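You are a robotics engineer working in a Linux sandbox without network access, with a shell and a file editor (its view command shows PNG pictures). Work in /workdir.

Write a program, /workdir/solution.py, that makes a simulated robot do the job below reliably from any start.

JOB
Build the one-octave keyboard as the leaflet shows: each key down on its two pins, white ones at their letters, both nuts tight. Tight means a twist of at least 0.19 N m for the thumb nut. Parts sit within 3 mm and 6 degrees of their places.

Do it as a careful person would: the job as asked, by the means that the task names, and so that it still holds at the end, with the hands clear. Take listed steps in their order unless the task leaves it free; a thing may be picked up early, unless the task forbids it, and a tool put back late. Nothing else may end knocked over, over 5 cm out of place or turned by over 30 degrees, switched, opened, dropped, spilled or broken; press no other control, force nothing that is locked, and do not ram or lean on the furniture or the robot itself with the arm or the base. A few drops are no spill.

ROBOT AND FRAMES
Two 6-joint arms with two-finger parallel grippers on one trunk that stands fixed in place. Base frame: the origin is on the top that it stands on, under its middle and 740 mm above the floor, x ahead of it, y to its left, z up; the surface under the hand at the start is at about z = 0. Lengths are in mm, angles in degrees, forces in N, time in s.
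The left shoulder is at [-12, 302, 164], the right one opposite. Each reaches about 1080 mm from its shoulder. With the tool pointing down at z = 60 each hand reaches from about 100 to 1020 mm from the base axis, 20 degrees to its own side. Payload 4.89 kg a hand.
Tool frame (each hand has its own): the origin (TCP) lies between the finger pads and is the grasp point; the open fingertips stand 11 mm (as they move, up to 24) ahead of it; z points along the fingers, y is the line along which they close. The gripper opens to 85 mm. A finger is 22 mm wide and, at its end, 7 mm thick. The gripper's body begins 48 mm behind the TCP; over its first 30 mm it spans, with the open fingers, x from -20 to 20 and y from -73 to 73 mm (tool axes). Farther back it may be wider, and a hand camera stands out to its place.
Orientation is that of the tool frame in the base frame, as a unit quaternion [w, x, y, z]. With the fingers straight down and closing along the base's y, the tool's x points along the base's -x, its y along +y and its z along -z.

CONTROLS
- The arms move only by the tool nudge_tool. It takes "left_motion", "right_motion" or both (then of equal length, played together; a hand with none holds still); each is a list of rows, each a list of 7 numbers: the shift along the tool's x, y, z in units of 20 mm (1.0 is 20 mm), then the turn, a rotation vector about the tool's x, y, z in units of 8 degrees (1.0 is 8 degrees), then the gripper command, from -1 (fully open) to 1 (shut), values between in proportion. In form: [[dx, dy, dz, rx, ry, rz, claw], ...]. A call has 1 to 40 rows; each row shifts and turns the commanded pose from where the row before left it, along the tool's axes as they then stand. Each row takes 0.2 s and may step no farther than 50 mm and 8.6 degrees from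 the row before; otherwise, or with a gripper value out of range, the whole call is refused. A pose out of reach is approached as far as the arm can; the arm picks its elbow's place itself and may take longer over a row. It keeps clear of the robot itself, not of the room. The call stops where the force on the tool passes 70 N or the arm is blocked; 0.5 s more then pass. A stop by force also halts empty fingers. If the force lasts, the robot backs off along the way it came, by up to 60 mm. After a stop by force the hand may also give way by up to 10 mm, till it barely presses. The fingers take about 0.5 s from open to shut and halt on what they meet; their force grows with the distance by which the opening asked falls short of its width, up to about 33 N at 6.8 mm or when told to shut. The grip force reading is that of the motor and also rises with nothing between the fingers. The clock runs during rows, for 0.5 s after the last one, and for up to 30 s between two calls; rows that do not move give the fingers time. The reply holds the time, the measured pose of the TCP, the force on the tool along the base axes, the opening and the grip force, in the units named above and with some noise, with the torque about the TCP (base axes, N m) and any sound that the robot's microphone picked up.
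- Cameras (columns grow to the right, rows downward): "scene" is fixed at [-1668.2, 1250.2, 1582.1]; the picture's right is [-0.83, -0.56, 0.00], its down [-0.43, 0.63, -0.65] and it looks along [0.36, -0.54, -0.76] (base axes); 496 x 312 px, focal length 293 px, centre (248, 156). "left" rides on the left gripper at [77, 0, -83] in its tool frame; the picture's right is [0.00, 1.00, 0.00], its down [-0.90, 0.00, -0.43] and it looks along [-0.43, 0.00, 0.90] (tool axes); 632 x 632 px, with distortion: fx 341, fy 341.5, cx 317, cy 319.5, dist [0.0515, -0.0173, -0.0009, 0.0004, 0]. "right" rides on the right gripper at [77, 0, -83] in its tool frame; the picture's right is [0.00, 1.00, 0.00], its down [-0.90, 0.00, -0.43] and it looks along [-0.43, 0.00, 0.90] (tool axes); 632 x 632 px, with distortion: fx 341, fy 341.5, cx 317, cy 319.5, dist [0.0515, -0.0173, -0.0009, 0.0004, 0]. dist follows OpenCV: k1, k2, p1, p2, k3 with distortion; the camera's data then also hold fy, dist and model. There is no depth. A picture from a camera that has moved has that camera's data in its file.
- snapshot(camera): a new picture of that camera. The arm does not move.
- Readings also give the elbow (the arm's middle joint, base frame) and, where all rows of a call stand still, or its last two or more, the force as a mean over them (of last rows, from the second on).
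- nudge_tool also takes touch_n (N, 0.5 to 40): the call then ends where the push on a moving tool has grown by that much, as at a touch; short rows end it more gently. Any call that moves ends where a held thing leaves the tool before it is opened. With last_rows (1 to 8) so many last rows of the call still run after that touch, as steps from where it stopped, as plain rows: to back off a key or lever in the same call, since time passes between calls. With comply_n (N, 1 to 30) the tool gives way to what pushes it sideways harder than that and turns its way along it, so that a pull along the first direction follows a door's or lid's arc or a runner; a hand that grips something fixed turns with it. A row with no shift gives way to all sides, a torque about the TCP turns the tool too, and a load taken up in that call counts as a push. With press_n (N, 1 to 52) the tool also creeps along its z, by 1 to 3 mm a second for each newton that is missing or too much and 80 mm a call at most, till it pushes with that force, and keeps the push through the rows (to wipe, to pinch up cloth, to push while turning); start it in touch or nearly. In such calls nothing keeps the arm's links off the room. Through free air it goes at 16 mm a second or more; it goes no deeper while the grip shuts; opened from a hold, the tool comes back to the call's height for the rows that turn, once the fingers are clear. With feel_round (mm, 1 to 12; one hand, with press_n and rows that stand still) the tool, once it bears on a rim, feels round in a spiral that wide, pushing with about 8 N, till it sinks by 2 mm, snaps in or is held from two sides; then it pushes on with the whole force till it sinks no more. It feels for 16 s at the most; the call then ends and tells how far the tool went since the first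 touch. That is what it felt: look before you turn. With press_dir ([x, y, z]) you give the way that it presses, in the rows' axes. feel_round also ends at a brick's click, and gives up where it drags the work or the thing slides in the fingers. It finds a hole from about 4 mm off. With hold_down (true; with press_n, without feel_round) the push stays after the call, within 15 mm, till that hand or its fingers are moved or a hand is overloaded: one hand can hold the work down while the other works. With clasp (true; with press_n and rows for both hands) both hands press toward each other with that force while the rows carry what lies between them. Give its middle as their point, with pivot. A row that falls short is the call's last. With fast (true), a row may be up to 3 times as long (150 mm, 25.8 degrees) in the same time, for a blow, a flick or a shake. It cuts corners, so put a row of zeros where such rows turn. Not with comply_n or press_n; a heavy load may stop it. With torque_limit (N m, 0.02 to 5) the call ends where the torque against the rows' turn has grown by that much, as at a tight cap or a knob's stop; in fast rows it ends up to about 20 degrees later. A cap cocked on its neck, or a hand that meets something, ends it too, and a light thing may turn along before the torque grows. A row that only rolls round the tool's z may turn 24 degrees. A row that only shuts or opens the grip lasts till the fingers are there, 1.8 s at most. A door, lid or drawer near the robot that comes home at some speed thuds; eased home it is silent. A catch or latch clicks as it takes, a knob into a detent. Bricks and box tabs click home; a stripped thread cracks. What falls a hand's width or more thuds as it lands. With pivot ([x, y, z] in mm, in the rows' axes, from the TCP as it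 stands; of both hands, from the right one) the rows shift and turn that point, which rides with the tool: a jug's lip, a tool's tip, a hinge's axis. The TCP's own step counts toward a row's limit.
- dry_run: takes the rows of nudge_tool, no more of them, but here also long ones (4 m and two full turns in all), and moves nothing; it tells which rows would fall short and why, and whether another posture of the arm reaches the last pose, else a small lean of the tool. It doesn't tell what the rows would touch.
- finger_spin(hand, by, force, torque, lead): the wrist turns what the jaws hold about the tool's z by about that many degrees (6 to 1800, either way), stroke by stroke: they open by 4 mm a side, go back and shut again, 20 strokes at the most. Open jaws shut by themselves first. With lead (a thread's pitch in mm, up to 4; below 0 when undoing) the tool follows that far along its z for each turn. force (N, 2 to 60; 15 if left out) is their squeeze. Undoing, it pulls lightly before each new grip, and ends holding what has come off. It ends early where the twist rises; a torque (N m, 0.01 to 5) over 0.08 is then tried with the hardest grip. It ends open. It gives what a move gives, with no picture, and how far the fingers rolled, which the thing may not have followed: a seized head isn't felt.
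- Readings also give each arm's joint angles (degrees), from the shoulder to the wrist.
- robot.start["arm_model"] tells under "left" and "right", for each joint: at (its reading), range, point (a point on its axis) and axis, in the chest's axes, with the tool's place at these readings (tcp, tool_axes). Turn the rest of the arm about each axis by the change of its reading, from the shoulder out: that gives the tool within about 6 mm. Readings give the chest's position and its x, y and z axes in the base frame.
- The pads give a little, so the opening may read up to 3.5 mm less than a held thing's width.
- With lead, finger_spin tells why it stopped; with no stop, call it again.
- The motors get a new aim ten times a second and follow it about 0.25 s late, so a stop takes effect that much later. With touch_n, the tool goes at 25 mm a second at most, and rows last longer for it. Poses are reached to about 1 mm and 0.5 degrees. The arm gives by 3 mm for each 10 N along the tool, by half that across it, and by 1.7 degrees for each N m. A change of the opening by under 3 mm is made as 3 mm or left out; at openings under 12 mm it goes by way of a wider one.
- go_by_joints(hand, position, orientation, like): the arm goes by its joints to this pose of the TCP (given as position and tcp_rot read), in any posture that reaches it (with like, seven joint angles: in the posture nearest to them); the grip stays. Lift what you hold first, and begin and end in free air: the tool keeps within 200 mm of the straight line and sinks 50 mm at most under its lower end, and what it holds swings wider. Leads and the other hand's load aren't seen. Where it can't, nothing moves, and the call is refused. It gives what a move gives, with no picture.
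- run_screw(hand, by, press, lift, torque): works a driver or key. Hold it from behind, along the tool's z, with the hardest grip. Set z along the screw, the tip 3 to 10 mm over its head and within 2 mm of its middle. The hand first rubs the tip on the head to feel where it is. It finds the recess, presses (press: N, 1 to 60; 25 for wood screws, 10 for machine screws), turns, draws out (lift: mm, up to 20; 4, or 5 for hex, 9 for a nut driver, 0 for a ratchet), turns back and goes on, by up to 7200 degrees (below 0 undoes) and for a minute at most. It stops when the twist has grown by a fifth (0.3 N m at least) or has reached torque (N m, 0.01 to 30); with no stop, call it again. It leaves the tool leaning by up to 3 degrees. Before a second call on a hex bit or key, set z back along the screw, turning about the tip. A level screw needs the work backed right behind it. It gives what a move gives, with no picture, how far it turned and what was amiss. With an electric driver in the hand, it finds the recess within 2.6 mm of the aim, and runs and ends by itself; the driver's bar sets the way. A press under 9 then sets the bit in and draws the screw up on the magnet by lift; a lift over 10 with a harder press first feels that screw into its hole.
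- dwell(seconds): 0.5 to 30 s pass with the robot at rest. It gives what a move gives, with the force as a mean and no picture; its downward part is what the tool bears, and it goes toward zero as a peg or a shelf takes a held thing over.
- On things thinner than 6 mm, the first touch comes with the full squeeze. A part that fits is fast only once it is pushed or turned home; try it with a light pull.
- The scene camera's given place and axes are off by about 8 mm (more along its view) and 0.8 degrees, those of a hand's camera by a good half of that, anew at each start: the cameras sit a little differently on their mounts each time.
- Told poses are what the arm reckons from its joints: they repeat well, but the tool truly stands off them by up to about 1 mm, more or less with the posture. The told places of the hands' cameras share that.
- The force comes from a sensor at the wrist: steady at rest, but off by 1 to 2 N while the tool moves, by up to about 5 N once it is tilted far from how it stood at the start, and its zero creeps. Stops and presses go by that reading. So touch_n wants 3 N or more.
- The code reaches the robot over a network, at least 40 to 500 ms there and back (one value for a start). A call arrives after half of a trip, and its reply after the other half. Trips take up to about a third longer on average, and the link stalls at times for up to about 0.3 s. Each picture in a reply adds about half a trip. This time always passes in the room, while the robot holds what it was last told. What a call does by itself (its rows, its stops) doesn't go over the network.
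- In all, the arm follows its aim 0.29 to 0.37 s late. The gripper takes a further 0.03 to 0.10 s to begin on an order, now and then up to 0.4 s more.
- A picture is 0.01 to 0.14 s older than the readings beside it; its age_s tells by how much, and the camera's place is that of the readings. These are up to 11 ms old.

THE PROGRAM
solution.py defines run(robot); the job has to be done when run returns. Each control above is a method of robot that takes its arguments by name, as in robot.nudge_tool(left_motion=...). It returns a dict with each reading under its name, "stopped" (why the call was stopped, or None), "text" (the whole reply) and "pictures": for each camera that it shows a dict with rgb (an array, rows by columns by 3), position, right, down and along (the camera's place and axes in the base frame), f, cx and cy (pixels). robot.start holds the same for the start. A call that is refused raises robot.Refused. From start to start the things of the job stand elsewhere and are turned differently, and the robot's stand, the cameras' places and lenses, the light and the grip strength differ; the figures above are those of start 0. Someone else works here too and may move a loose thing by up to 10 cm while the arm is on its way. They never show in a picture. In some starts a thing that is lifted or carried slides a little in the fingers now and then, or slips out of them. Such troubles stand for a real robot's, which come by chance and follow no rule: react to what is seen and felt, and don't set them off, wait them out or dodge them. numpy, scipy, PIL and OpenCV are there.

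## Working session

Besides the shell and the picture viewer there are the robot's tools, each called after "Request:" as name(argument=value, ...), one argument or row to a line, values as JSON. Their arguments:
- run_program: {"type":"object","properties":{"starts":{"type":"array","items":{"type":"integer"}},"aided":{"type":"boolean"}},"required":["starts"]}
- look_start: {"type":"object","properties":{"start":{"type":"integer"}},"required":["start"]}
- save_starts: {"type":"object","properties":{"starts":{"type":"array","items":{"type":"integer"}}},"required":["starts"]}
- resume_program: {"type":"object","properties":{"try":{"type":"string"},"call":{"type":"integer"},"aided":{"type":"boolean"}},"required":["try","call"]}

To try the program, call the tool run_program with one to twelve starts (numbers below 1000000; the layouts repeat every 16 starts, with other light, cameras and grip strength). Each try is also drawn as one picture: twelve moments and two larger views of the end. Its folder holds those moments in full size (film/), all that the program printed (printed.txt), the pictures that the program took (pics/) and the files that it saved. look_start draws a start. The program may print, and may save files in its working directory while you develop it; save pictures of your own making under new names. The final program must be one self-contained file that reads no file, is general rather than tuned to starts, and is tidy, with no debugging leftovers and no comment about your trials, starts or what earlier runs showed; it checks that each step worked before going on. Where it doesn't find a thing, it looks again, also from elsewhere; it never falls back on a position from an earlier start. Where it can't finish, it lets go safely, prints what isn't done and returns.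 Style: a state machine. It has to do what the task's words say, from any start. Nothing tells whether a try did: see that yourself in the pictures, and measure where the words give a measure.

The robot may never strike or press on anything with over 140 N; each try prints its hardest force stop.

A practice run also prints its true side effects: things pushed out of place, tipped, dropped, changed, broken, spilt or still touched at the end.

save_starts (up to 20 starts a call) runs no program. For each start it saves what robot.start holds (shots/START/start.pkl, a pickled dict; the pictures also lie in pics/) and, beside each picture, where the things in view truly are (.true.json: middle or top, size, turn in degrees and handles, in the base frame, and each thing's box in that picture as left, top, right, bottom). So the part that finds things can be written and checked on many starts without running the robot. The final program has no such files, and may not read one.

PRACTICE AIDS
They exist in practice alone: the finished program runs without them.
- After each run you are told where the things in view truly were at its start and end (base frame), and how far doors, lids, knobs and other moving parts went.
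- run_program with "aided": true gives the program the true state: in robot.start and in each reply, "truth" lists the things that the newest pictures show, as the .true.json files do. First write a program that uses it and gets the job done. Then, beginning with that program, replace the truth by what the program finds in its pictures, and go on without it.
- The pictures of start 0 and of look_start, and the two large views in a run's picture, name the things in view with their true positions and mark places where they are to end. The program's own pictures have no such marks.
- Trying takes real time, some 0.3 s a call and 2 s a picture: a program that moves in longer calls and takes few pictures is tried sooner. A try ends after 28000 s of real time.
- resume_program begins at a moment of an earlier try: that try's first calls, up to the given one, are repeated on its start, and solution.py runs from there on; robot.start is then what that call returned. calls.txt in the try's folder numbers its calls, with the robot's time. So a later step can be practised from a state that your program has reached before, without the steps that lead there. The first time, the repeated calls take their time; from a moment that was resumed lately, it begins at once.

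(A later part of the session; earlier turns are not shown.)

```bash
cd /workdir; cat src/c_vision.py
```

```text
# ---------------------------------------------------------------- vision

# How freely a fit may shift and turn a thing.
ON_TABLE = (30, 30, 0.01, 0.01, 0.01, 10)
NUDGED = (2, 2, 1, 0.3, 0.3, 0.5)
IN_HAND = (2, 1.5, 0.01, 0.01, 0.01, 0.3)
SLIDING = (2, 1.5, 2, 0.01, 2, 0.3)
SEATED = (1.5, 1.5, 8, 1, 4, 1)
FREE = (10, 10, 10, 10, 5, 5)


def sample(image, pixels):
    flat = np.asarray(pixels, np.float32).reshape(-1, pixels.shape[-2], 2)
    values = cv2.remap(image, flat, None, cv2.INTER_LINEAR, borderMode=cv2.BORDER_REPLICATE)
    return values.reshape(pixels.shape[:-1] + image.shape[2:])


class View:
    """A hand camera's picture, freed of distortion. The mount corrects the camera's told place."""

    def __init__(self, picture, tool, opening, mount):
        self.lens = np.array([[picture["f"], 0, picture["cx"]],
                              [0, picture.get("fy", picture["f"]), picture["cy"]], [0, 0, 1.0]])
        raw = np.asarray(picture["rgb"], np.float32)
        size = raw.shape[1::-1]
        maps = cv2.initUndistortRectifyMap(self.lens, np.array(picture.get("dist", [0] * 5), float), None,
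                                           self.lens, size, cv2.CV_32FC1)
        self.rgb = cv2.GaussianBlur(cv2.remap(raw, *maps, cv2.INTER_CUBIC), (0, 0), 0.6).clip(0, 255)
        self.log = np.log(self.rgb + 10)
        self.told = pose(*picture["position"])
        self.told[:3, :3] = Rotation.from_matrix(np.c_[picture["right"], picture["down"], picture["along"]]).as_matrix()
        self.tool, self.mount = tool, mount
        covered = cv2.remap(np.zeros(raw.shape[:2], np.uint8), *maps, cv2.INTER_NEAREST, borderValue=1)
        slices = finger_slices(round(opening))
        for side, pair in itertools.product((1, -1), zip(slices, slices[1:])):
            pixels = self.project(apply(tool, np.vstack(pair) * (1, side, 1)))
            cv2.fillConvexPoly(covered, cv2.convexHull(pixels.round().astype(np.int32)), 1)
        self.free = 1.0 - cv2.dilate(covered, np.ones((7, 7))).astype(np.float32)
        self.free[[0, -1]] = self.free[:, [0, -1]] = 0

    @property
    def camera(self):
        return self.told @ self.mount

    def project(self, points):
        local = apply(inv(self.camera), points)
        return local[..., :2] / np.maximum(local[..., 2:], 1.0) * self.lens.diagonal()[:2] + self.lens[:2, 2]

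    def on_level(self, pixels, z):
        """The points at height z that these pixels show."""
        camera = self.camera
        rays = np.c_[pixels, np.ones(len(pixels))] @ (camera[:3, :3] @ inv(self.lens)).T
        return camera[:3, 3] + rays * ((z - camera[2, 3]) / np.minimum(rays[:, 2], -0.05))[:, None]

    def shows(self, points, things=()):
        """Which points are in the picture, with neither the fingers nor these things before them."""
        seen = sample(self.free, self.project(points)) > 0.99
        for thing in things:
            to_thing = inv(thing.pose)
            eye = apply(to_thing, self.camera[:3, 3])
            rays = apply(to_thing, points) - eye + 1e-9
            cuts = (thing.shape.boxes.reshape(-1, 3, 2) - eye[:, None]) / rays[:, None, :, None]
            enter, leave = cuts.min(3).max(2), cuts.max(3).min(2)
            seen &= ~((enter < leave) & (enter < 1 - 2.0 / norm(rays, axis=1, keepdims=True))).any(1)
        return seen


class Match:
    """Where a picture has edges within reach (pixels) of those of a thing."""

    def __init__(self, view, thing, others, reach):
        shape, self.view = thing.shape, view
        eye = apply(inv(thing.pose), view.camera[:3, 3])
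        top, foot = (((p - eye) * shape.outward).sum(1) / ((eye - p) * shape.face).sum(1) for p in (shape.points, shape.feet))
        points = np.where((foot > top)[:, None], shape.feet, shape.points)
        facing = ((eye - points) * shape.face).sum(1) > 0.25 * norm(eye - points, axis=1)
        seen = facing & view.shows(apply(thing.pose, points + 0.8 * shape.outward), [thing, *others])
        self.points, self.edge, self.crosswise = points[seen], shape.edge[seen], shape.crosswise[seen]
        self.share = seen.sum() / max(facing.sum(), 1)
        if not seen.any():
            self.found, self.offset = np.zeros(0, bool), np.zeros(0)
            return
        tangent, tone = np.cross(shape.face, shape.outward)[seen], shape.tone[seen]
        if thing.aloft:
            tone = tone * (tone != PALE).any(1, keepdims=True)
        pixels = view.project(apply(thing.pose, self.points))
        along = view.project(apply(thing.pose, self.points + 0.1 * tangent)) - pixels
        along /= norm(along, axis=1, keepdims=True)
        self.normal = np.c_[-along[:, 1], along[:, 0]]
        steps = np.arange(-reach - 2, reach + 2.01, 0.5)
        across = pixels[:, None] + self.normal[:, None] * steps[:, None]
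        colours = sum(sample(view.rgb, across + k * along[:, None]) for k in (-0.8, 0, 0.8)) / 3
        inner, outer, steps = colours[:, :-4], colours[:, 4:], steps[2:-2]
        change = np.log((inner + 10) / (outer + 10))
        signed = (change * tone[:, None]).sum(2)
        right_way = np.where(tone.any(1)[:, None], signed, norm(change, axis=2) / 2) > 0.04
        strength = norm(inner - outer, axis=2) * right_way * (sample(view.free, across[:, 2:-2]) > 0.5)
        best = np.argmax(strength * np.exp(-0.7 * (steps / reach) ** 2), axis=1)
        peak = strength[np.arange(len(best)), best]
        weight = (strength - 0.6 * peak[:, None]).clip(0) * (abs(steps - steps[best, None]) <= 1.5)
        self.offset = (weight * steps).sum(1) / np.maximum(weight.sum(1), 1e-6)
        self.pixels = pixels + self.normal * self.offset[:, None]
        self.found = peak > 6

    def equations(self, place):
        """The misfits in pixels, and how they change with a step of the thing and of the mount."""
        view, points, normal = self.view, self.points[self.found], self.normal[self.found]
        relative = inv(view.camera) @ place
        local = apply(relative, points)
        misfit = ((view.project(apply(place, points)) - self.pixels[self.found]) * normal).sum(1)
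        slope = normal * view.lens.diagonal()[:2] / local[:, 2:]
        slope = np.c_[slope, -(slope * local[:, :2]).sum(1) / local[:, 2]]
        turned = slope @ relative[:3, :3]
        return misfit, np.c_[turned, np.radians(np.cross(points, turned)), -slope, -np.radians(np.cross(local, slope))]


def fit(views, thing, others=(), freedom=ON_TABLE, reaches=(6, 4, 2.5, 2), calibrate=False):
    """Moves a thing onto its edges in the views; with calibrate, their camera's mount as well."""
    start, mount = thing.pose, views[0].mount
    prior = np.r_[freedom, (8, 8, 10, 1, 1, 1) if calibrate else np.full(6, 1e-4)] ** -2.0
    for reach in reaches:
        matches = [m for m in (Match(view, thing, others, reach) for view in views) if m.found.any()]
        for _ in range(4 if matches else 0):
            misfit, slopes = (np.concatenate(part) for part in zip(*(m.equations(thing.pose) for m in matches)))
            weighted = slopes.T / (1 + (misfit / max(0.5, reach / 3)) ** 2) ** 2
            moved = np.r_[to_step(inv(start) @ thing.pose), to_step(mount) * calibrate]
            step = -np.linalg.solve(weighted @ slopes + np.diag(prior), weighted @ misfit + prior * moved)
            thing.pose = thing.pose @ from_step(step[:6])
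            if calibrate:
                mount[:] = mount @ from_step(step[6:])
    return support(views, thing, others)


def support(views, thing, others=()):
    """How well a thing's edges, along and across it, show where it is thought to be (0 to 1); their share in view."""
    matches = [Match(view, thing, others, 2.5) for view in views]
    crosswise = np.concatenate([m.crosswise for m in matches])
    hit = np.concatenate([m.found & (abs(m.offset) < 1.3) for m in matches])
    if len(hit) < 6:
        return 0.0, 0.0
    across, along = ((hit[some].sum() + hit.mean()) / (some.sum() + 1) for some in (crosswise, ~crosswise))
    return np.sqrt(across * along), max(m.share for m in matches)


def dark_spots(view, radius, count):
    """Pixels of round dark spots of about this radius (mm), the plainest first."""
    sigma = max(1.0, 0.75 * radius * view.lens[0, 0] / (view.camera[2, 3] - 15))
    smooth = cv2.GaussianBlur(view.log, (0, 0), sigma)
    xx, yy, xy = (cv2.Sobel(smooth, cv2.CV_32F, *order) / 4 for order in ((2, 0), (0, 2), (1, 1)))
    depth = ((xx + yy) / 2 - np.hypot((xx - yy) / 2, xy)).max(2) * sigma ** 2 * view.free
    rows, columns = np.nonzero((depth > 0.025) & (depth == cv2.dilate(depth, np.ones((7, 7)))))
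    return np.c_[columns, rows][np.argsort(-depth[rows, columns])[:count]].astype(float)


def guesses(view, kind, pixels, least):
    """Poses of a kind of thing that put one of its dark spots at a pixel and match the picture, best first."""
    shape = SHAPES[kind]
    keep = np.flatnonzero(shape.tone.any(1) & (shape.tone != DARK).any(1))
    keep = keep[::1 + len(keep) // 70]
    probes = np.vstack([shape.points[keep] + s * 3 * shape.outward[keep] for s in (-1, 1)])
    yaws = np.arange(0, 360, 1.5)
    result = []
    for spot in shape.spots:
        turned = np.array([apply(pose(yaw=yaw), probes - spot) for yaw in yaws])
        for point in view.on_level(pixels, spot[2]):
            where = view.project(turned + point)
            colour, free = sample(view.log, where), sample(view.free, where)
            change = ((colour[:, :len(keep)] - colour[:, len(keep):]) * shape.tone[keep]).sum(2)
            seen = free[:, :len(keep)] * free[:, len(keep):]
            score = ((change / 0.15).clip(-1, 1) * seen).sum(1) / np.maximum(seen.sum(1), 0.6 * len(keep))
            for turn in (0, 180):
                best = np.argmax(score * (abs(wrap(yaws - yaws[score.argmax()] - turn)) < 5))
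                if score[best] > least:
                    result.append((score[best], pose(*point, yaws[best]) @ pose(*-spot)))
    return [place for _, place in sorted(result, key=lambda pair: -pair[0])]


def colours(view, place, rows):
    """The logarithms of the colours at these points of a thing; not numbers where they are hidden."""
    points = apply(place, rows[:, 0])
    seen = view.shows(points)
    return sample(view.log, view.project(points))[seen] if seen.mean() > 0.25 else np.full((1, 3), np.nan)


def looks_like_nut(view, place):
    top, around = (colours(view, place, ring(0, 0, 13, radius, ANY)) for radius in (8, 19))
    return top[:, 0].std() < 0.12 and norm(np.median(top, 0) - np.median(around, 0)) > 0.1


def kind_of_key(view, place):
    """The note of the key whose tail has this pose, "sharp", "key" if that can't be seen, None if it is no key."""
    tail, neck, cap = (np.median(colours(view, place, line((x0, 0), (x1, 0), z, ANY)), 0)
                       for x0, x1, z in ((5, 120, 16), (-60, -15, 18), (-60, -15, 27)))
    if cap[0] < tail[0] - 1.0 and neck[0] < tail[0] - 1.0:
        return "sharp"
    if min(neck @ (1, 0, -1), cap @ (1, 0, -1)) > tail @ (1, 0, -1) - 0.05 and cap[0] > tail[0] - 0.5:
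        return None
    if not view.shows(apply(place, [(x, y, 18) for x in (-126, -95) for y in (-12, 12)])).all():
        return "key"
    costs = {}
    for note in NOTES:
        disc, ivory = (np.exp(colours(view, place, ring(x, HEAD_Y[note] - TAIL_Y[note], 18, radius, ANY)))
                       for x, radius in ((DISC_X, 6), (DISC_X + 20, 5)))
        hue, saturation, _ = cv2.cvtColor(np.float32([[disc.mean(0) / np.median(ivory, 0)]]), cv2.COLOR_RGB2HSV)[0, 0]
        match = Match(view, Thing(SHAPES[note], place), (), 2.5)
        head = (match.found & (abs(match.offset) < 1.5))[match.edge < 2]
        if len(head) > 5 and np.log(np.median(ivory, 0)) @ (1, 0, -1) < tail @ (1, 0, -1) - 0.05 and saturation > 0.08:
            costs[note] = abs(wrap(hue - DISC_HUE[note])) / 25 + 2.5 * (1 - head.mean())
    if costs and min(costs.values()) < 2.0:
        return min(costs, key=costs.get)
    return "sharp" if support([view], Thing(SHAPES["sharp"], place))[0] > 0.75 and cap[0] < tail[0] else "key"


def find_frame(view):
    """The key frame as one picture shows it, and how well."""
    best, best_quality = None, 0.0
    for place in guesses(view, "frame", dark_spots(view, 5, 25), 0.4)[:14]:
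        frame = Thing(SHAPES["frame"], place)
        quality, share = fit([view], frame, freedom=(30, 30, 8, 1, 1, 10), reaches=(10, 6, 4, 2.5, 2))
        if share > 0.55 and quality > best_quality:
            best, best_quality = Thing(frame.shape, pose(*frame.pose[:2, 3], 0, yaw_of(frame.pose))), quality
    return best, best_quality


def overlap(a, b):
    """Whether two things claim the same place."""
    return any((two.gaps(apply(one.pose, (one.shape.boxes[:, ::2] + one.shape.boxes[:, 1::2]) / 2)) < 1).any()
               for one, two in ((a, b), (b, a)))


def find_parts(view, others):
    """The parts that lie upright on the table."""
    pixels = dark_spots(view, 2.8, 60)
    found = []
    for kind in ("key", "felt rail", "stop rail", "nut"):
        if kind == "nut":
            places = [pose(*point[:2]) for point in view.on_level(pixels, 13)]
            places = [place for place in places if looks_like_nut(view, place)]
        else:
            places = guesses(view, kind, pixels, 0.55)
        for place in places[:24]:
            part = Thing(SHAPES[kind], place)
            if fit([view], part, others, reaches=(4, 2.5))[0] < 0.6:
                continue
            if kind == "key":
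                part.shape = SHAPES.get(kind_of_key(view, part.pose))
            if part.shape is None or (kind == "nut" and not looks_like_nut(view, part.pose)):
                continue
            quality, share = fit([view], part, others, reaches=(2.5, 2))
            if quality > (0.9 if kind == "nut" else 0.7) and share > 0.45 and part.middle[0] < LEAFLET_X + 80:
                found.append((quality + 0.2 * share - 0.2 * (part.kind == "key"), part))
    parts = []
    for _, part in sorted(found, key=lambda pair: -pair[0]):
        if not any(overlap(part, other) for other in [*parts, *others]):
            parts.append(part)
    return parts


def merged(view, known, others):
    """The parts on the table after a new picture. A known one stays unless the picture speaks against it."""
    parts = find_parts(view, others)
    for old in known:
        rivals = [new for new in parts if overlap(new, old)]
        quality, share = fit([view], Thing(old.shape, old.pose), others, reaches=(4, 2.5))
        bars = [support([view], new, others)[0] - 0.1 + 0.4 * ((old.kind == "key") - (new.kind == "key")) for new in rivals]
        if quality > max([0.45, *bars]) or (share < 0.6 and not rivals):
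            parts = [new for new in parts if new not in rivals] + [old]
    return parts


def lies_flat(views, part, others):
    """Whether the views agree that a part lies upright on the table."""
    free = Thing(part.shape, part.pose)
    quality, _ = fit(views, free, others, FREE)
    return quality > 0.7 and abs(free.middle[2] - part.middle[2]) < 2.5 and free.pose[2, 2] > 0.995


def quick_scores(views, shape, places):
    """How well a shape's edges across it and along it show in the views, for many poses at once."""
    keep = np.concatenate([some[::1 + len(some) // 70] for some in map(np.flatnonzero, (shape.crosswise, ~shape.crosswise))])
    points, outward, face, tone = (np.float32(rows[keep]) for rows in (shape.points, shape.outward, shape.face, shape.tone))
    sorts, scores = np.float32([shape.crosswise[keep], ~shape.crosswise[keep]]).T, []
    for batch in np.array_split(np.float32(places), 1 + len(places) // 1000):
        turns = batch[:, :3, :3].transpose(0, 2, 1)
        inner, outer = ((points + side * 2.2 * outward) @ turns + batch[:, None, :3, 3] for side in (-1, 1))
        total = count = 0
        for view in views:
            rays = np.float32(view.camera[:3, 3]) - inner
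            facing = np.einsum("ijk,ijk->ij", rays, face @ turns) > 0.25 * norm(rays[:, :1], axis=2)
            pixels = view.project(inner), view.project(outer)
            change = sample(view.log, pixels[0]) - sample(view.log, pixels[1])
            change = np.where(tone.any(1), np.einsum("ijk,jk->ij", change, tone), abs(change) @ np.float32([0.3] * 3) - 0.05)
            seen = facing * sample(view.free, pixels[0]) * sample(view.free, pixels[1])
            total, count = total + ((change / 0.15).clip(-0.3, 1) * seen) @ sorts, count + (0.7 * seen + 0.3 * facing) @ sorts
        scores.append(total / (count + 1))
    return np.concatenate(scores)


def distinct(places, scores, count):
    """The best poses, leaving out those close to a better one."""
    chosen = []
    for place in places[np.argsort(-scores.sum(1))[:100 * count]]:
        if len(chosen) < count and all(apart(place, other) > 7 or norm(place[:3, :3] - other[:3, :3]) > 0.5 for other in chosen):
            chosen.append(place)
    return chosen


def find_near(views, thing, others, xs, ys, yaws):
    """Moves a thing to where it shows best, among these shifts and turns. Returns how well it does."""
    places = thing.pose @ np.array([pose(x, y, 0, yaw) for x in xs for y in ys for yaw in yaws])
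    found = [Thing(thing.shape, place) for place in [thing.pose, *distinct(places, quick_scores(views, thing.shape, places), 5)]]
    qualities = [fit(views, candidate, others, reaches=(8, 5, 3, 2))[0] for candidate in found]
    thing.pose = found[np.argmax(qualities)].pose
    return max(qualities)


def long_edges(views, others):
    """Long straight edges that the views agree on and that belong to no known thing: poses with x along them."""
    heights, shares = np.arange(2.0, 112, 2), np.linspace(0.05, 0.95, 10)[:, None]
    first, second = np.nonzero(abs(heights - heights[:, None]) < 70)
    found = []
    for view in views:
        grey = (view.log @ np.float32([0, 25, 25]) - 100).clip(0, 255).astype(np.uint8)
        segments = cv2.createLineSegmentDetector().detect(grey)[0].reshape(-1, 2, 2)
        segments = segments[(sample(view.free, segments[:, :1] * (1 - shares) + segments[:, 1:] * shares) > 0.5).mean(1) > 0.75]
        for segment in sorted(segments, key=lambda ends: -norm(ends[1] - ends[0]))[:60]:
            starts, stops = np.array([view.on_level(segment, z) for z in heights]).transpose(1, 0, 2)
            points = np.float32(starts[first, None] * (1 - shares) + stops[second, None] * shares)
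            way = points[:, -1] - points[:, 0]
            length = norm(way, axis=1)
            if length[0] < 40 or points[0, :, 0].min() > LEAFLET_X + 20:
                continue
            across = 1.6 * np.float32([-way[0, 1], way[0, 0], 0]) / length[0]
            flanks = [np.concatenate([sample(v.log, v.project(points + side * across)) for side in (-1, 1)], 2)
                      for v in views]
            flanks = np.array(flanks).reshape(len(views), *points.shape[:2], 2, 3)
            contrast = (flanks[..., 0, :] - flanks[..., 1, :]).mean(3)
            seen = np.array([sample(v.free, v.project(points)) for v in views])
            strength = ((abs(contrast) / 0.25).clip(0, 1) * seen).sum(2) / (seen.sum(2) + 1)
            unlike = (abs(flanks - flanks[views.index(view)]).mean(4).min(3).clip(0, 0.5) * seen).sum(2) / (seen.sum(2) + 1)
            score = (strength - unlike).mean(0) * (abs(way[:, 2]) < 0.5 * length)
            for _ in range(3):
                best = score.argmax()
                gaps = np.min([points[best, :, 2], *(thing.gaps(points[best]) for thing in others)], 0)
                if np.median(gaps) > 2:
                    x, y, z = way[best] / length[best]
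                    found.append((score[best] + min(length[best], 150) / 1000,
                                  pose(*points[best].mean(0), *np.degrees([np.arctan2(y, x), -np.arcsin(z)]))))
                score *= abs(first - first[best]) + abs(second - second[best]) > 5
    lines = []
    for _, place in sorted(found, key=lambda pair: -pair[0]):
        if all(norm(apply(inv(other) @ place, [(-30, 0, 0), (30, 0, 0)])[:, 1:], axis=1).max() > 3 for other in lines):
            lines.append(place)
    return lines


def bar_guesses(views, shape, others):
    """The likeliest poses of a key or rail that lies anyhow."""
    x0, x1, y0, y1, z0, z1 = shape.boxes[0]
    turns = np.array([pose(0, 0, 0, yaw, 0, roll) @ pose(-(x0 + x1) / 2, -y, -z)
                      for roll in range(0, 360, 12) for yaw in (0, 180) for y in (y0, y1) for z in (z0, z1)])
    places = (np.array([np.eye(4), *long_edges(views, others)[:70]])[:, None] @ turns).reshape(-1, 4, 4)
    middles = places[:, :3] @ (*(shape.boxes[0, ::2] + shape.boxes[0, 1::2]) / 2, 1)
    places = places[np.min([middles[:, 2], *(thing.gaps(middles) for thing in others)], 0) > 3]
    places = places[np.argsort(-quick_scores(views, shape, places)[:, 1])[:300]]
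    places = (places[:, None] @ np.array([pose(x) for x in np.arange(-110, 111, 3.0)])).reshape(-1, 4, 4)
    return distinct(places, quick_scores(views, shape, places), 24)


def nut_guesses(views):
    """Poses of a level nut whose hole is a dark spot in the first view, at the height that the other views show."""
    shape, heights, places = SHAPES["nut"], np.arange(6.0, 96, 2), []
    for pixel in dark_spots(views[0], 2.8, 60):
        column = np.array([pose(*views[0].on_level([pixel], z)[0] - (0, 0, 13)) for z in heights])
        places += [place for place in distinct(column, quick_scores(views, shape, column), 2) if looks_like_nut(views[0], place)]
    return places


def sunk(part, others):
    """How deep a part would be in the table or in other things."""
    hull = apply(part.pose, np.vstack([part.shape.hull, part.shape.hull * (1, 0, 0) + (0, 0, 8)]))
    return -min(hull[:, 2].min(), *(thing.gaps(hull).min() for thing in others))


def as_it_lies(part):
    """The part in the shape that has its upper face on top."""
    kind = part.kind
    if kind != "nut":
        roll = max((0, 90, 180, 270), key=lambda roll: (part.pose @ pose(roll=-roll))[2, 2])
        part = Thing(rolled(kind, roll), part.pose @ inv(rolled(kind, roll).turn))
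    if kind == "stop rail" and part.shape.roll == 180:     # it is the same either way up
        part.shape = SHAPES[kind]
    if (part.shape.roll == 0 or kind == "nut") and part.pose[2, 2] > 0.995 and abs(part.middle[2] - part.shape.middle[2]) < 2.5:
        part.pose = pose(*part.middle[:2], 0, yaw_of(part.pose)) @ pose(*-part.shape.middle[:2])
    return part


def find_stray(views, kind, others, hints):
    """A part that lies anyhow among the known things, or None."""
    if kind == "nut":
        shapes, places, best_score = (rolled(kind, 0), rolled(kind, 180)), nut_guesses(views), 0.75
    else:
        shapes, places, best_score = (all_round(kind),), bar_guesses(views, all_round(kind), others), 0.55
    best = None
    for part in itertools.starmap(Thing, itertools.product(shapes, [*hints, *places])):
        quality, share = fit(views, part, others, FREE)
        score = quality - 0.05 * max(0, sunk(part, others) - (6 if kind == "nut" else 2.5)) - 0.3 * (1 - share)
        if score > best_score:
            best, best_score = part, score
    return best and as_it_lies(best)


def find_closely(view, part, others):
    """Moves a part to where a close view shows it, and a nut the right way up. Returns how well it shows."""
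    if part.astray and part.kind != "nut":
        return fit([view], part, others, reaches=(6, 4, 2.5))[0]
    found = [Thing(shape, part.pose) for shape in ((rolled("nut", 0), rolled("nut", 180)) if part.kind == "nut" else [part.shape])]
    qualities = [find_near([view], thing, others, range(-12, 13, 2), range(-6, 7, 2), (-3, 0, 3)) for thing in found]
    best = found[np.argmax(qualities)]
    part.shape, part.pose = best.shape, best.pose
    return max(qualities)


def find_in_hand(view, held, others=()):
    """Moves a held part to where it is seen between the fingers. Returns how well it shows there."""
    pad = view.tool @ pose(z=14)
    slides = [pose(pitch=pitch) for pitch in (0, -5, 5, -11, 11, -17, 17)] + [pose(x) for x in (-8, 8)]
    slid = [Thing(held.shape, pad @ slide @ inv(pad) @ held.pose, True) for slide in slides]
    quality, _ = fit([view], held, others, IN_HAND, (10, 5, 3))
    for part in slid if held.kind != "nut" else ():
        better, _ = fit([view], part, others, SLIDING, (10, 7, 5, 3, 2.5))
        if better > quality + 0.09:
            held.pose, quality = part.pose, better
    return quality
```

```bash
cd /workdir; cat src/d_arm.py; cat dev/hook.py
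```

```text
# ---------------------------------------------------------------- arms

CARRY_Z = 105.0     # hands and loads travel with their lowest point this high, over the studs and nuts
SLIDE_Z = (20.0, 38.0)     # or this high, over the parts on the table, to get out from under the robot's shoulders
LOOK_OPENING = 30.0
HAND_BODY = np.array([(x, y, z) for x, wide, z in ((100, 30, -62), (100, 30, -115), (-68, 30, -62), (-68, 30, -115),
                                                   (0, 63, -110)) for y in (-wide, wide)])


class Trouble(Exception):
    """A step did not work as meant."""


@lru_cache(maxsize=None)
def hand_points(opening):
    slices = finger_slices(opening)
    finger = np.vstack([a + (b - a) * t for a, b in zip(slices, slices[1:]) for t in (0, 0.33, 0.67)] + [slices[-1]])
    tip = np.vstack([slices[0], (slices[0, ::2] + slices[0, 1::2]) / 2])
    finger = np.vstack([finger, finger[finger[:, 0] > 0] * (0, 1, 1), tip, tip * (0.5, 1, 1), tip[-1:] * (0, 1, 1)])
    return np.vstack([finger, finger * (1, -1, 1), HAND_BODY])


def raised(place, by):
    return pose(z=by) @ place


def rod_gaps(rods, points):
    """The distances of points from some rods with round ends (two points and a radius each)."""
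    along, offsets = rods[:, 3:6] - rods[:, :3], points[:, None] - rods[:, :3]
    share = (np.einsum("ijk,jk->ij", offsets, along) / (along * along).sum(1)).clip(0, 1)
    return (norm(offsets - share[..., None] * along, axis=2) - rods[:, 6]).min(1)


def halting(corners):
    """A path through these poses that halts at each."""
    return [step for before, corner in zip(corners, corners[1:]) if apart(before, corner) > 0.1 for step in (corner, None)]


class Arm:
    def __init__(self, rig, name):
        self.rig, self.name = rig, name
        self.side = 1 if name == "left" else -1
        self.base = np.add(rig.readings["arm_model"][name]["point"][0], rig.readings["chest position"])
        self.mount = np.eye(4)
        self.opening = min(self.width, 85.0)
        self.aim = self.tool     # the commanded pose, as far as it is known
        self.load = None     # the held thing, with its pose in the tool frame

    @property
    def tool(self):
        w, x, y, z = self.rig.readings[self.name + "_tcp_rot"]
        result = pose(*self.rig.readings[self.name + "_position"])
        result[:3, :3] = Rotation.from_quat([x, y, z, w]).as_matrix()
        return result

    @property
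    def width(self):
        return self.rig.readings[self.name + "_gripper_width"]

    def posture(self, tool):
        """The links as rods, and the turns of the first and last joints, for a tool pose; None if out of reach."""
        wrist = apply(tool, (0, 0, -242))
        out = (wrist - self.base)[:2]
        if norm(out) < 150:
            return None
        heading = np.arctan2(out[1], out[0]) + self.side * np.arcsin(134 / norm(out))
        radial, up = np.array([np.cos(heading), np.sin(heading), 0]), np.array([0, 0, 1.0])
        inward = self.side * np.array([radial[1], -radial[0], 0])
        ahead = self.side * np.cross(inward, tool[:3, 2])
        if norm(ahead) < 0.35:     # the wrist would flip
            return None
        ahead /= norm(ahead)
        forearm_end = wrist - 100 * ahead - 127 * inward
        reach = np.array([radial, up]) @ (forearm_end - self.base)
        span = norm(reach)
        if not 145 < span < 800:
            return None
        rise = np.arctan2(reach[1], reach[0]) + np.arccos((425 ** 2 + span ** 2 - 392 ** 2) / (2 * 425 * span))
        elbow = self.base + 425 * (np.cos(rise) * radial + np.sin(rise) * up)
        links = [(self.base - 165 * up, self.base - 150 * up, 75), (self.base - 130 * up, self.base + 15 * up, 65),
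                 (self.base, self.base + 145 * inward, 62), (self.base + 138 * inward, elbow + 138 * inward, 46),
                 (elbow + 152 * inward, elbow - 20 * inward, 62), (elbow, forearm_end, 44),
                 (forearm_end - 12 * inward, wrist - 100 * ahead, 54), (wrist - 112 * ahead, wrist, 52),
                 (wrist, apply(tool, (0, 0, -112)), 48)]
        roll = np.degrees(np.arctan2(np.cross(ahead, tool[:3, 0]) @ tool[:3, 2], -ahead @ tool[:3, 0]))
        return np.array([(*a, *b, radius) for a, b, radius in links]), np.degrees(heading), roll

    def points(self, tool, load=None):
        """Points on the hand and its load."""
        local = hand_points(round(load.shape.width if load else self.opening))
        return apply(tool, np.vstack([local, apply(load.pose, load.shape.hull)]) if load else local)

    def lifted(self, tool, load=None, height=CARRY_Z):
        """This pose, raised till nothing of the hand and its load is below this height."""
        return raised(tool, max(0.0, height - self.points(tool, load)[:, 2].min()))

    @property
    def claw(self):
        return float(np.clip(1 - self.opening / 42.5, -1, 1))

    def row(self, here, there):
        return [*map(float, to_step(inv(here) @ there) / (20, 20, 20, 8, 8, 8)), self.claw]

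    def rows(self, path, step):
        """Rows of nudge_tool through the poses of a path; None in it stands for a short halt."""
        rows, here = [], self.aim
        for goal in path:
            if goal is None:
                rows += [self.row(here, here)] * 2
                continue
            whole = to_step(inv(here) @ goal)
            count = int(max(norm(whole[:3]) / step, norm(whole[3:]) / 8.4)) + 1
            poses = [here @ from_step(whole * i / count) for i in range(count + 1)]
            rows += [self.row(*pair) for pair in zip(poses, poses[1:])]
            here = goal
        return rows

    def nudge(self, rows, **options):
        return self.rig.call("nudge_tool", **{self.name + "_motion": rows}, **options)["stopped"]

    def move(self, *path, step=None, **options):
        """Follows a path. Returns False if a touch that was asked for ended it."""
        rows = self.rows(path, step or (36.0 if self.load else 48.0))
        for first in range(0, len(rows), 40):
            stopped = self.nudge(rows[first:first + 40], **options)
            if stopped or (self.load and not self.holds()):
                log("stopped:", stopped)
                self.aim = self.tool
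                if "touch_n" in options and self.holds() == bool(self.load):
                    return False
                raise Trouble(f"the {self.name} arm was stopped or has lost its load")
        goal = [goal for goal in path if goal is not None][-1]
        miss = to_step(inv(goal) @ self.tool)
        short = norm(miss[:3]) > 6 or norm(miss[3:]) > 3
        self.aim = goal @ from_step(miss * (1 if short else 0.5))
        if short:
            raise Trouble(f"the {self.name} arm fell short")
        return True

    def rub(self, shifts, force, **options):
        """Presses along the tool while it makes these shifts across it. Returns what ended that."""
        stopped = self.nudge([[x / 20, y / 20, 0, 0, 0, 0, self.claw] for x, y in shifts], press_n=force, **options)
        log("rub", stopped, self.tool[:3, 3], self.rig.readings["text"][-200:] if options else "")
        self.aim = self.tool
        return stopped or ""

    def back_off(self, distance):
        self.move(self.aim @ pose(z=-distance), step=20)

    def settle(self, goal):
        """Comes down onto a pose as closely as the joints allow."""
        for _ in range(3):
            self.move(raised(goal, 5), goal)
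            miss = to_step(inv(goal) @ self.tool)
            log("  miss", miss)
            if norm(miss[:2]) < 0.55 and norm(miss[3:]) < 0.3:
                return

    def set_opening(self, opening):
        self.opening = opening
        self.nudge([self.row(self.aim, self.aim)])

    def holds(self):
        return self.load is not None and -4 < self.width - self.load.shape.width < 3

    def grasp(self, shape, grip):
        self.set_opening(0)
        self.load = Thing(shape, inv(grip))
        log("width", self.width)
        if not self.holds():
            self.let_go()
            raise Trouble("the fingers did not close on the part")

    def let_go(self):
        load, self.load = self.load, None
        self.set_opening(load.shape.opening)

    @property
    def carried(self):
        return Thing(self.load.shape, self.tool @ self.load.pose, aloft=True)

    def see_load(self, view, others):
        """Brings the load's place in the fingers up to date. Returns how well it shows."""
        held = self.carried
        quality = find_in_hand(view, held, others)
        if quality > 0.5:
            self.load.pose = inv(view.tool) @ held.pose
        return quality

    def can_follow(self, path):
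        """Asks the robot whether it reaches all of a path."""
        stride = 1 + len(path) // max(1, 38 - sum(goal is None for goal in path))
        poses = [self.aim] + [goal for i, (goal, following) in enumerate(zip(path, [*path[1:], None]))
                              if goal is not None and (following is None or i % stride == 0)]
        try:
            reply = self.rig.robot.dry_run(**{self.name + "_motion": [self.row(*pair) for pair in zip(poses, poses[1:])]})
        except self.rig.robot.Refused:
            return False
        if "short" in reply["text"]: log("dry", len(poses), reply["text"][:300])
        return "short" not in reply["text"]

    def look(self):
        picture = self.rig.robot.snapshot(camera=self.name)["pictures"][self.name]
        return View(picture, self.tool, self.width, self.mount)


class Rig:
    """The robot with its newest readings, and what keeps its arms clear of the room."""

    MAST = np.array([(0, 0, 0, 5, 0, 30, 42), (-20, 0, 80, -150, 0, 700, 16)], float)

    def __init__(self, robot, things):
        self.robot, self.readings, self.things = robot, robot.start, things
        self.arms = [Arm(self, "right"), Arm(self, "left")]
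        # How far the room is known to reach to each side; a wall may stand there.
        self.wall = {arm.side: max(abs(arm.base[1]) + 176, (arm.side * links[:, [1, 4]] + links[:, 6:]).max() + 26)
                     for arm in self.arms for links in [arm.posture(arm.tool)[0]]}

    def call(self, control, **arguments):
        self.readings = getattr(self.robot, control)(**arguments)
        return self.readings

    def other(self, arm):
        return self.arms[arm is self.arms[0]]

    def make_room(self, things):
        """The room reaches a little beyond the things on the table."""
        for side, thing in itertools.product(self.wall, things):
            self.wall[side] = max(self.wall[side], (side * apply(thing.pose, thing.shape.hull)[:, 1]).max() + 42)

    @staticmethod
    def parking(arm):
        return pose(arm.base[0] + 355, arm.base[1] + 6 * arm.side, 500) @ DOWN

    def gaps(self, arm, tool, load=None, idle=None):
        """Clearances of a tool pose: from what the robot does not heed, from what it does, and from the leaflet."""
        posture, other = arm.posture(tool), self.other(arm)
        if posture is None:
            return -100.0, -100.0, 0.0
        links, _, roll = posture
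        points = arm.points(tool, load)
        foreign = np.vstack([self.MAST, other.posture(self.parking(other) if idle is None else idle)[0]])
        near = np.vstack([foreign, links[:4]])
        count = len(points) - (len(load.shape.hull) if load else 0)
        hand, held = np.split(rod_gaps(near, points), [count])
        held -= np.where(points[count:, 2] > 50, 30, 6)
        axes = np.linspace(links[:, :3], links[:, 3:6], 6, axis=1)
        robot = min(hand.min() + 5, *((rod_gaps(rods, axes[some].reshape(-1, 3)) - links[some, 6].repeat(6)).min()
                                      for rods, some in ((foreign, slice(3, 6)), (near, slice(6, 9)))))
        walls = min(wall - max((side * points[:, 1]).max(), (side * links[3:, [1, 4]] + links[3:, 6:]).max())
                    for side, wall in self.wall.items())
        table = (links[4:, [2, 5]] - links[4:, 6:]).min() - 40
        leaflet = np.maximum(0.79 * (LEAFLET_X + 0.78 * points[:, 2] - points[:, 0]), points[:, 2] - 270).min()
        return min(walls, table, leaflet + 50, 3 * (174 - abs(roll)), *held), robot, leaflet

    def strain(self, arm, tool, load=None, idle=None):
        """Zero for a pose that is well clear, over 1000 for one that must not be taken."""
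        room, robot, leaflet = self.gaps(arm, tool, load, idle)
        return (1000 * max(0, 6 - room, -robot) + max(0, 25 - room)
                + 0.2 * max(0, 38 - robot) ** 2 + 0.05 * max(0, 20 - leaflet) ** 2)

    def ascent(self, arm, tool, load=None, idle=None):
        """The corners of the way up to travel height from a pose. Close to the robot it first leads aside."""
        best, least = None, np.inf
        if apart(arm.lifted(tool, load), tool) < 3:
            return [tool]
        for far, angle, height in [(0, 0, 0), *itertools.product((35, 70, 110, 160), range(0, 360, 30), SLIDE_Z)]:
            if far > least:
                break
            low = arm.lifted(tool, load, height)
            aside = pose(*pose(yaw=angle)[:3, 0] * far) @ low
            top = arm.lifted(aside, load)
            slide = np.linspace(low, aside, 2 + far // 30)
            cost = far + 3 * max(self.strain(arm, step, load, idle) for step in [*slide, *np.linspace(aside, top, 4)[1:]])
            if cost < least and (far == 0 or all(thing.gaps(arm.points(step, load)).min() > 6
                                                 for thing in self.things() for step in slide)):
                best, least = [tool, low, aside, top] if far else [tool, top], cost
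        if least > 3000 + 4 * self.strain(arm, tool, load, idle):
            raise Trouble(f"the {arm.name} arm has no free way up")
        return best

    def routes(self, arm, start, goal, load=None, idle=None):
        """Paths between two poses at travel height, the easiest first."""
        postures = [arm.posture(end) for end in (start, goal)]
        if None in postures:
            return
        yaw = yaw_of(start)
        turn = sum(postures[1][1:]) - sum(postures[0][1:])
        turn += wrap(yaw_of(goal) - yaw - turn)
        lean, last_lean = (pose(yaw=-yaw_of(end)) @ pose(*-end[:3, 3]) @ end for end in (start, goal))
        tilt = to_step(inv(lean) @ last_lean)
        limit = 1000 + 3 * self.strain(arm, start, load, idle)

        def through(*corners):
            path, strain = [], 0.0
            for a, b in zip(corners, corners[1:]):
                count = int(max(norm(b[:3] - a[:3]) / 45, abs(b[3] - a[3]) * (abs(turn) + norm(tilt)) / 8)) + 1
                for x, y, z, share in np.linspace(a, b, count + 1)[1:]:
                    path.append(pose(x, y, z, yaw + share * turn) @ lean @ from_step(share * tilt))
                    strain += self.strain(arm, path[-1], load, idle) + 1
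                    if strain > limit:
                        return np.inf, path
                path.append(None)
            return strain, path

        first, last = np.r_[start[:3, 3], 0], np.r_[goal[:3, 3], 1]
        options = [through(first, last)]
        if options[0][0] < len(options[0][1]) + 10 + 2 * self.strain(arm, goal, load, idle):
            yield options.pop()[1]
        for x, y, (a, b) in itertools.product((340, 410, 270, 480), np.linspace(first[1], last[1], 3),
                                              ((0, 1), (0, 0), (1, 1), (0.5, 0.5))):
            via = x, y, (first[2] + last[2]) / 2
            options.append(through(first, np.r_[via, a], *([np.r_[via, b]] if a != b else []), last))
        yield from (path for strain, path in sorted(options, key=lambda option: option[0])[:3] if strain < limit)

    def way(self, arm, goal, load=None, idle=None, lead=()):
        """A path to a pose that the robot can follow after a leading one: up to travel height, across, and down."""
        here = [step for step in (arm.aim, *lead) if step is not None][-1]
        up, down = (self.ascent(arm, end, load, idle) for end in (here, goal))
        for route in self.routes(arm, up[-1], down[-1], load, idle):
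            path = [*lead, *halting(up), *route, *halting(down[::-1])]
            if arm.can_follow(path):
                return path
        raise Trouble(f"the {arm.name} arm has no free way")

    def reaches(self, arm, *goals):
        """Whether an arm can go to these poses in turn."""
        self.park(self.other(arm))
        path = []
        try:
            for goal in goals:
                path = self.way(arm, goal, arm.load, lead=path)
        except Trouble:
            return False
        return True

    def park(self, arm):
        spot, idle = self.parking(arm), self.other(arm).tool
        if apart(arm.tool, spot) > 10:
            if arm.tool[0, 3] > 480:     # clear of the leaflet
                arm.move(arm.lifted(arm.aim, arm.load, 300))
            arm.move(*self.way(arm, spot, arm.load, idle))

    def travel(self, arm, goal):
        self.park(self.other(arm))
        arm.move(*self.way(arm, goal, arm.load))

    def look_around(self, x, y, z, offsets=((0, 0),), arms=None):
        """Pictures from some offsets round this place, or round the nearest one that a hand comes to with ease."""
        x, options = np.clip(x, 150, LEAFLET_X - 50), []
        shifts = sorted(itertools.product(range(-100, 151, 25), range(-350, 351, 25)), key=norm)
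        for (dx, dy), arm in itertools.product(shifts, arms or self.arms):
            tools = [pose(x + dx + ahead, y + dy + left, z) @ DOWN for ahead, left in offsets]
            cost = 0.5 * np.hypot(dx, dy) + 0.05 * norm((x, y, z) - arm.base) + 0.04 * apart(arm.tool, tools[0])
            if len(options) < 20 or cost < options[-1][0]:
                options.append((cost + max(self.strain(arm, tool) for tool in tools), arm, tools))
                options = sorted(options, key=lambda option: option[0])[:20]
        for _, arm, tools in options:
            if self.reaches(arm, *tools):
                arm.opening, views = LOOK_OPENING, []
                for tool in tools:
                    self.travel(arm, tool)
                    views.append(arm.look())
                return views
        raise Trouble("no hand can look there")


# ---- development hook
import pickle as _pickle, time as _time
np.set_printoptions(suppress=True, linewidth=200, precision=2)
_calls = []
PATIENCE = 2100
_out = open("log.txt", "w")


def log(*a):
    print(len(_calls), *[round(float(x), 2) if isinstance(x, (float, np.floating)) else x for x in a], file=_out, flush=True)


_states = {}
_RESUME = None


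def save_state(job):
    _states[len(_calls)] = dict(frame=job.frame.pose.tolist(), loose=[_dump(p) for p in job.loose], lost=[_dump(p) for p in job.lost], berths=[b.tolist() for b in job.berths], wall={k: float(v) for k, v in job.rig.wall.items()},
                                mounts=[a.mount.tolist() for a in job.rig.arms], seats=[(s.filled, bool(s.down), s.tight) for s in job.seats], model=job.rig.robot.start["arm_model"])
    _pickle.dump(_states, open("states.pkl", "wb"))


_seeks = []


def _dump(t):
    return (t.kind, t.shape.roll, t.pose.tolist())


def save_seek(job, kind, views):
    _seeks.append(dict(call=len(_calls), kind=kind, frame=job.frame.pose.tolist(), filled=[s.filled for s in job.seats], seat=job.seats.index(job.seat), loose=[_dump(p) for p in job.loose]))
    _pickle.dump(_seeks, open("seeks.pkl", "wb"))


def dev_drop(job): pass
def dev_bias(seat): return 0
def dev_look(arm): pass
def dev_rolls(r): return r
def dev_seeks(): return 9


def resumed(job):
    s = _RESUME
    if s:
        job.loose, job.lost = ([Thing(rolled(k, r), np.array(p)) for k, r, p in s[n]] for n in ("loose", "lost")); job.rig.wall = s.get("wall", job.rig.wall); job.rig.make_room(job.loose); job.berths = [np.array(b) for b in s["berths"]] if "berths" in s else [pose(s["frame"][0][3] - 15, y) for y in np.arange(*s["span"], 12.0)]
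        for a, m in zip(job.rig.arms, s["mounts"]): a.mount[:] = m
        for seat, v in zip(job.seats, s["seats"]): seat.filled, seat.down, seat.tight = v
        job.frame = Thing(assembly([t for t in job.seats if t.filled]), np.array(s["frame"]))
        return job.choose


class _Spy:
    def __init__(self, robot):
        self._r = robot; self.start = robot.start; self.Refused = robot.Refused
        if _RESUME: self.start = {"arm_model": _RESUME["model"], **_RESUME["readings"], **robot.start}

    def __getattr__(self, name):
        def call(**kw):
            r = getattr(self._r, name)(**kw)
            _calls.append((name, kw, {k: ({c: {a: b for a, b in p.items() if a != "rgb"} for c, p in v.items()} if k == "pictures" else v) for k, v in r.items()}))
            return r
        return call


_run = run


def run(robot):
    t = _time.process_time()
    import os; log(os.getcwd())
    try:
        _run(_Spy(robot))
    except BaseException:
        import traceback; log(traceback.format_exc()); print("CRASH", traceback.format_exc()[-300:])
    finally:
        log("cpu", _time.process_time() - t)
        _pickle.dump(({k: v for k, v in robot.start.items() if k != "pictures"}, _calls), open("calls.pkl", "wb"))
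```

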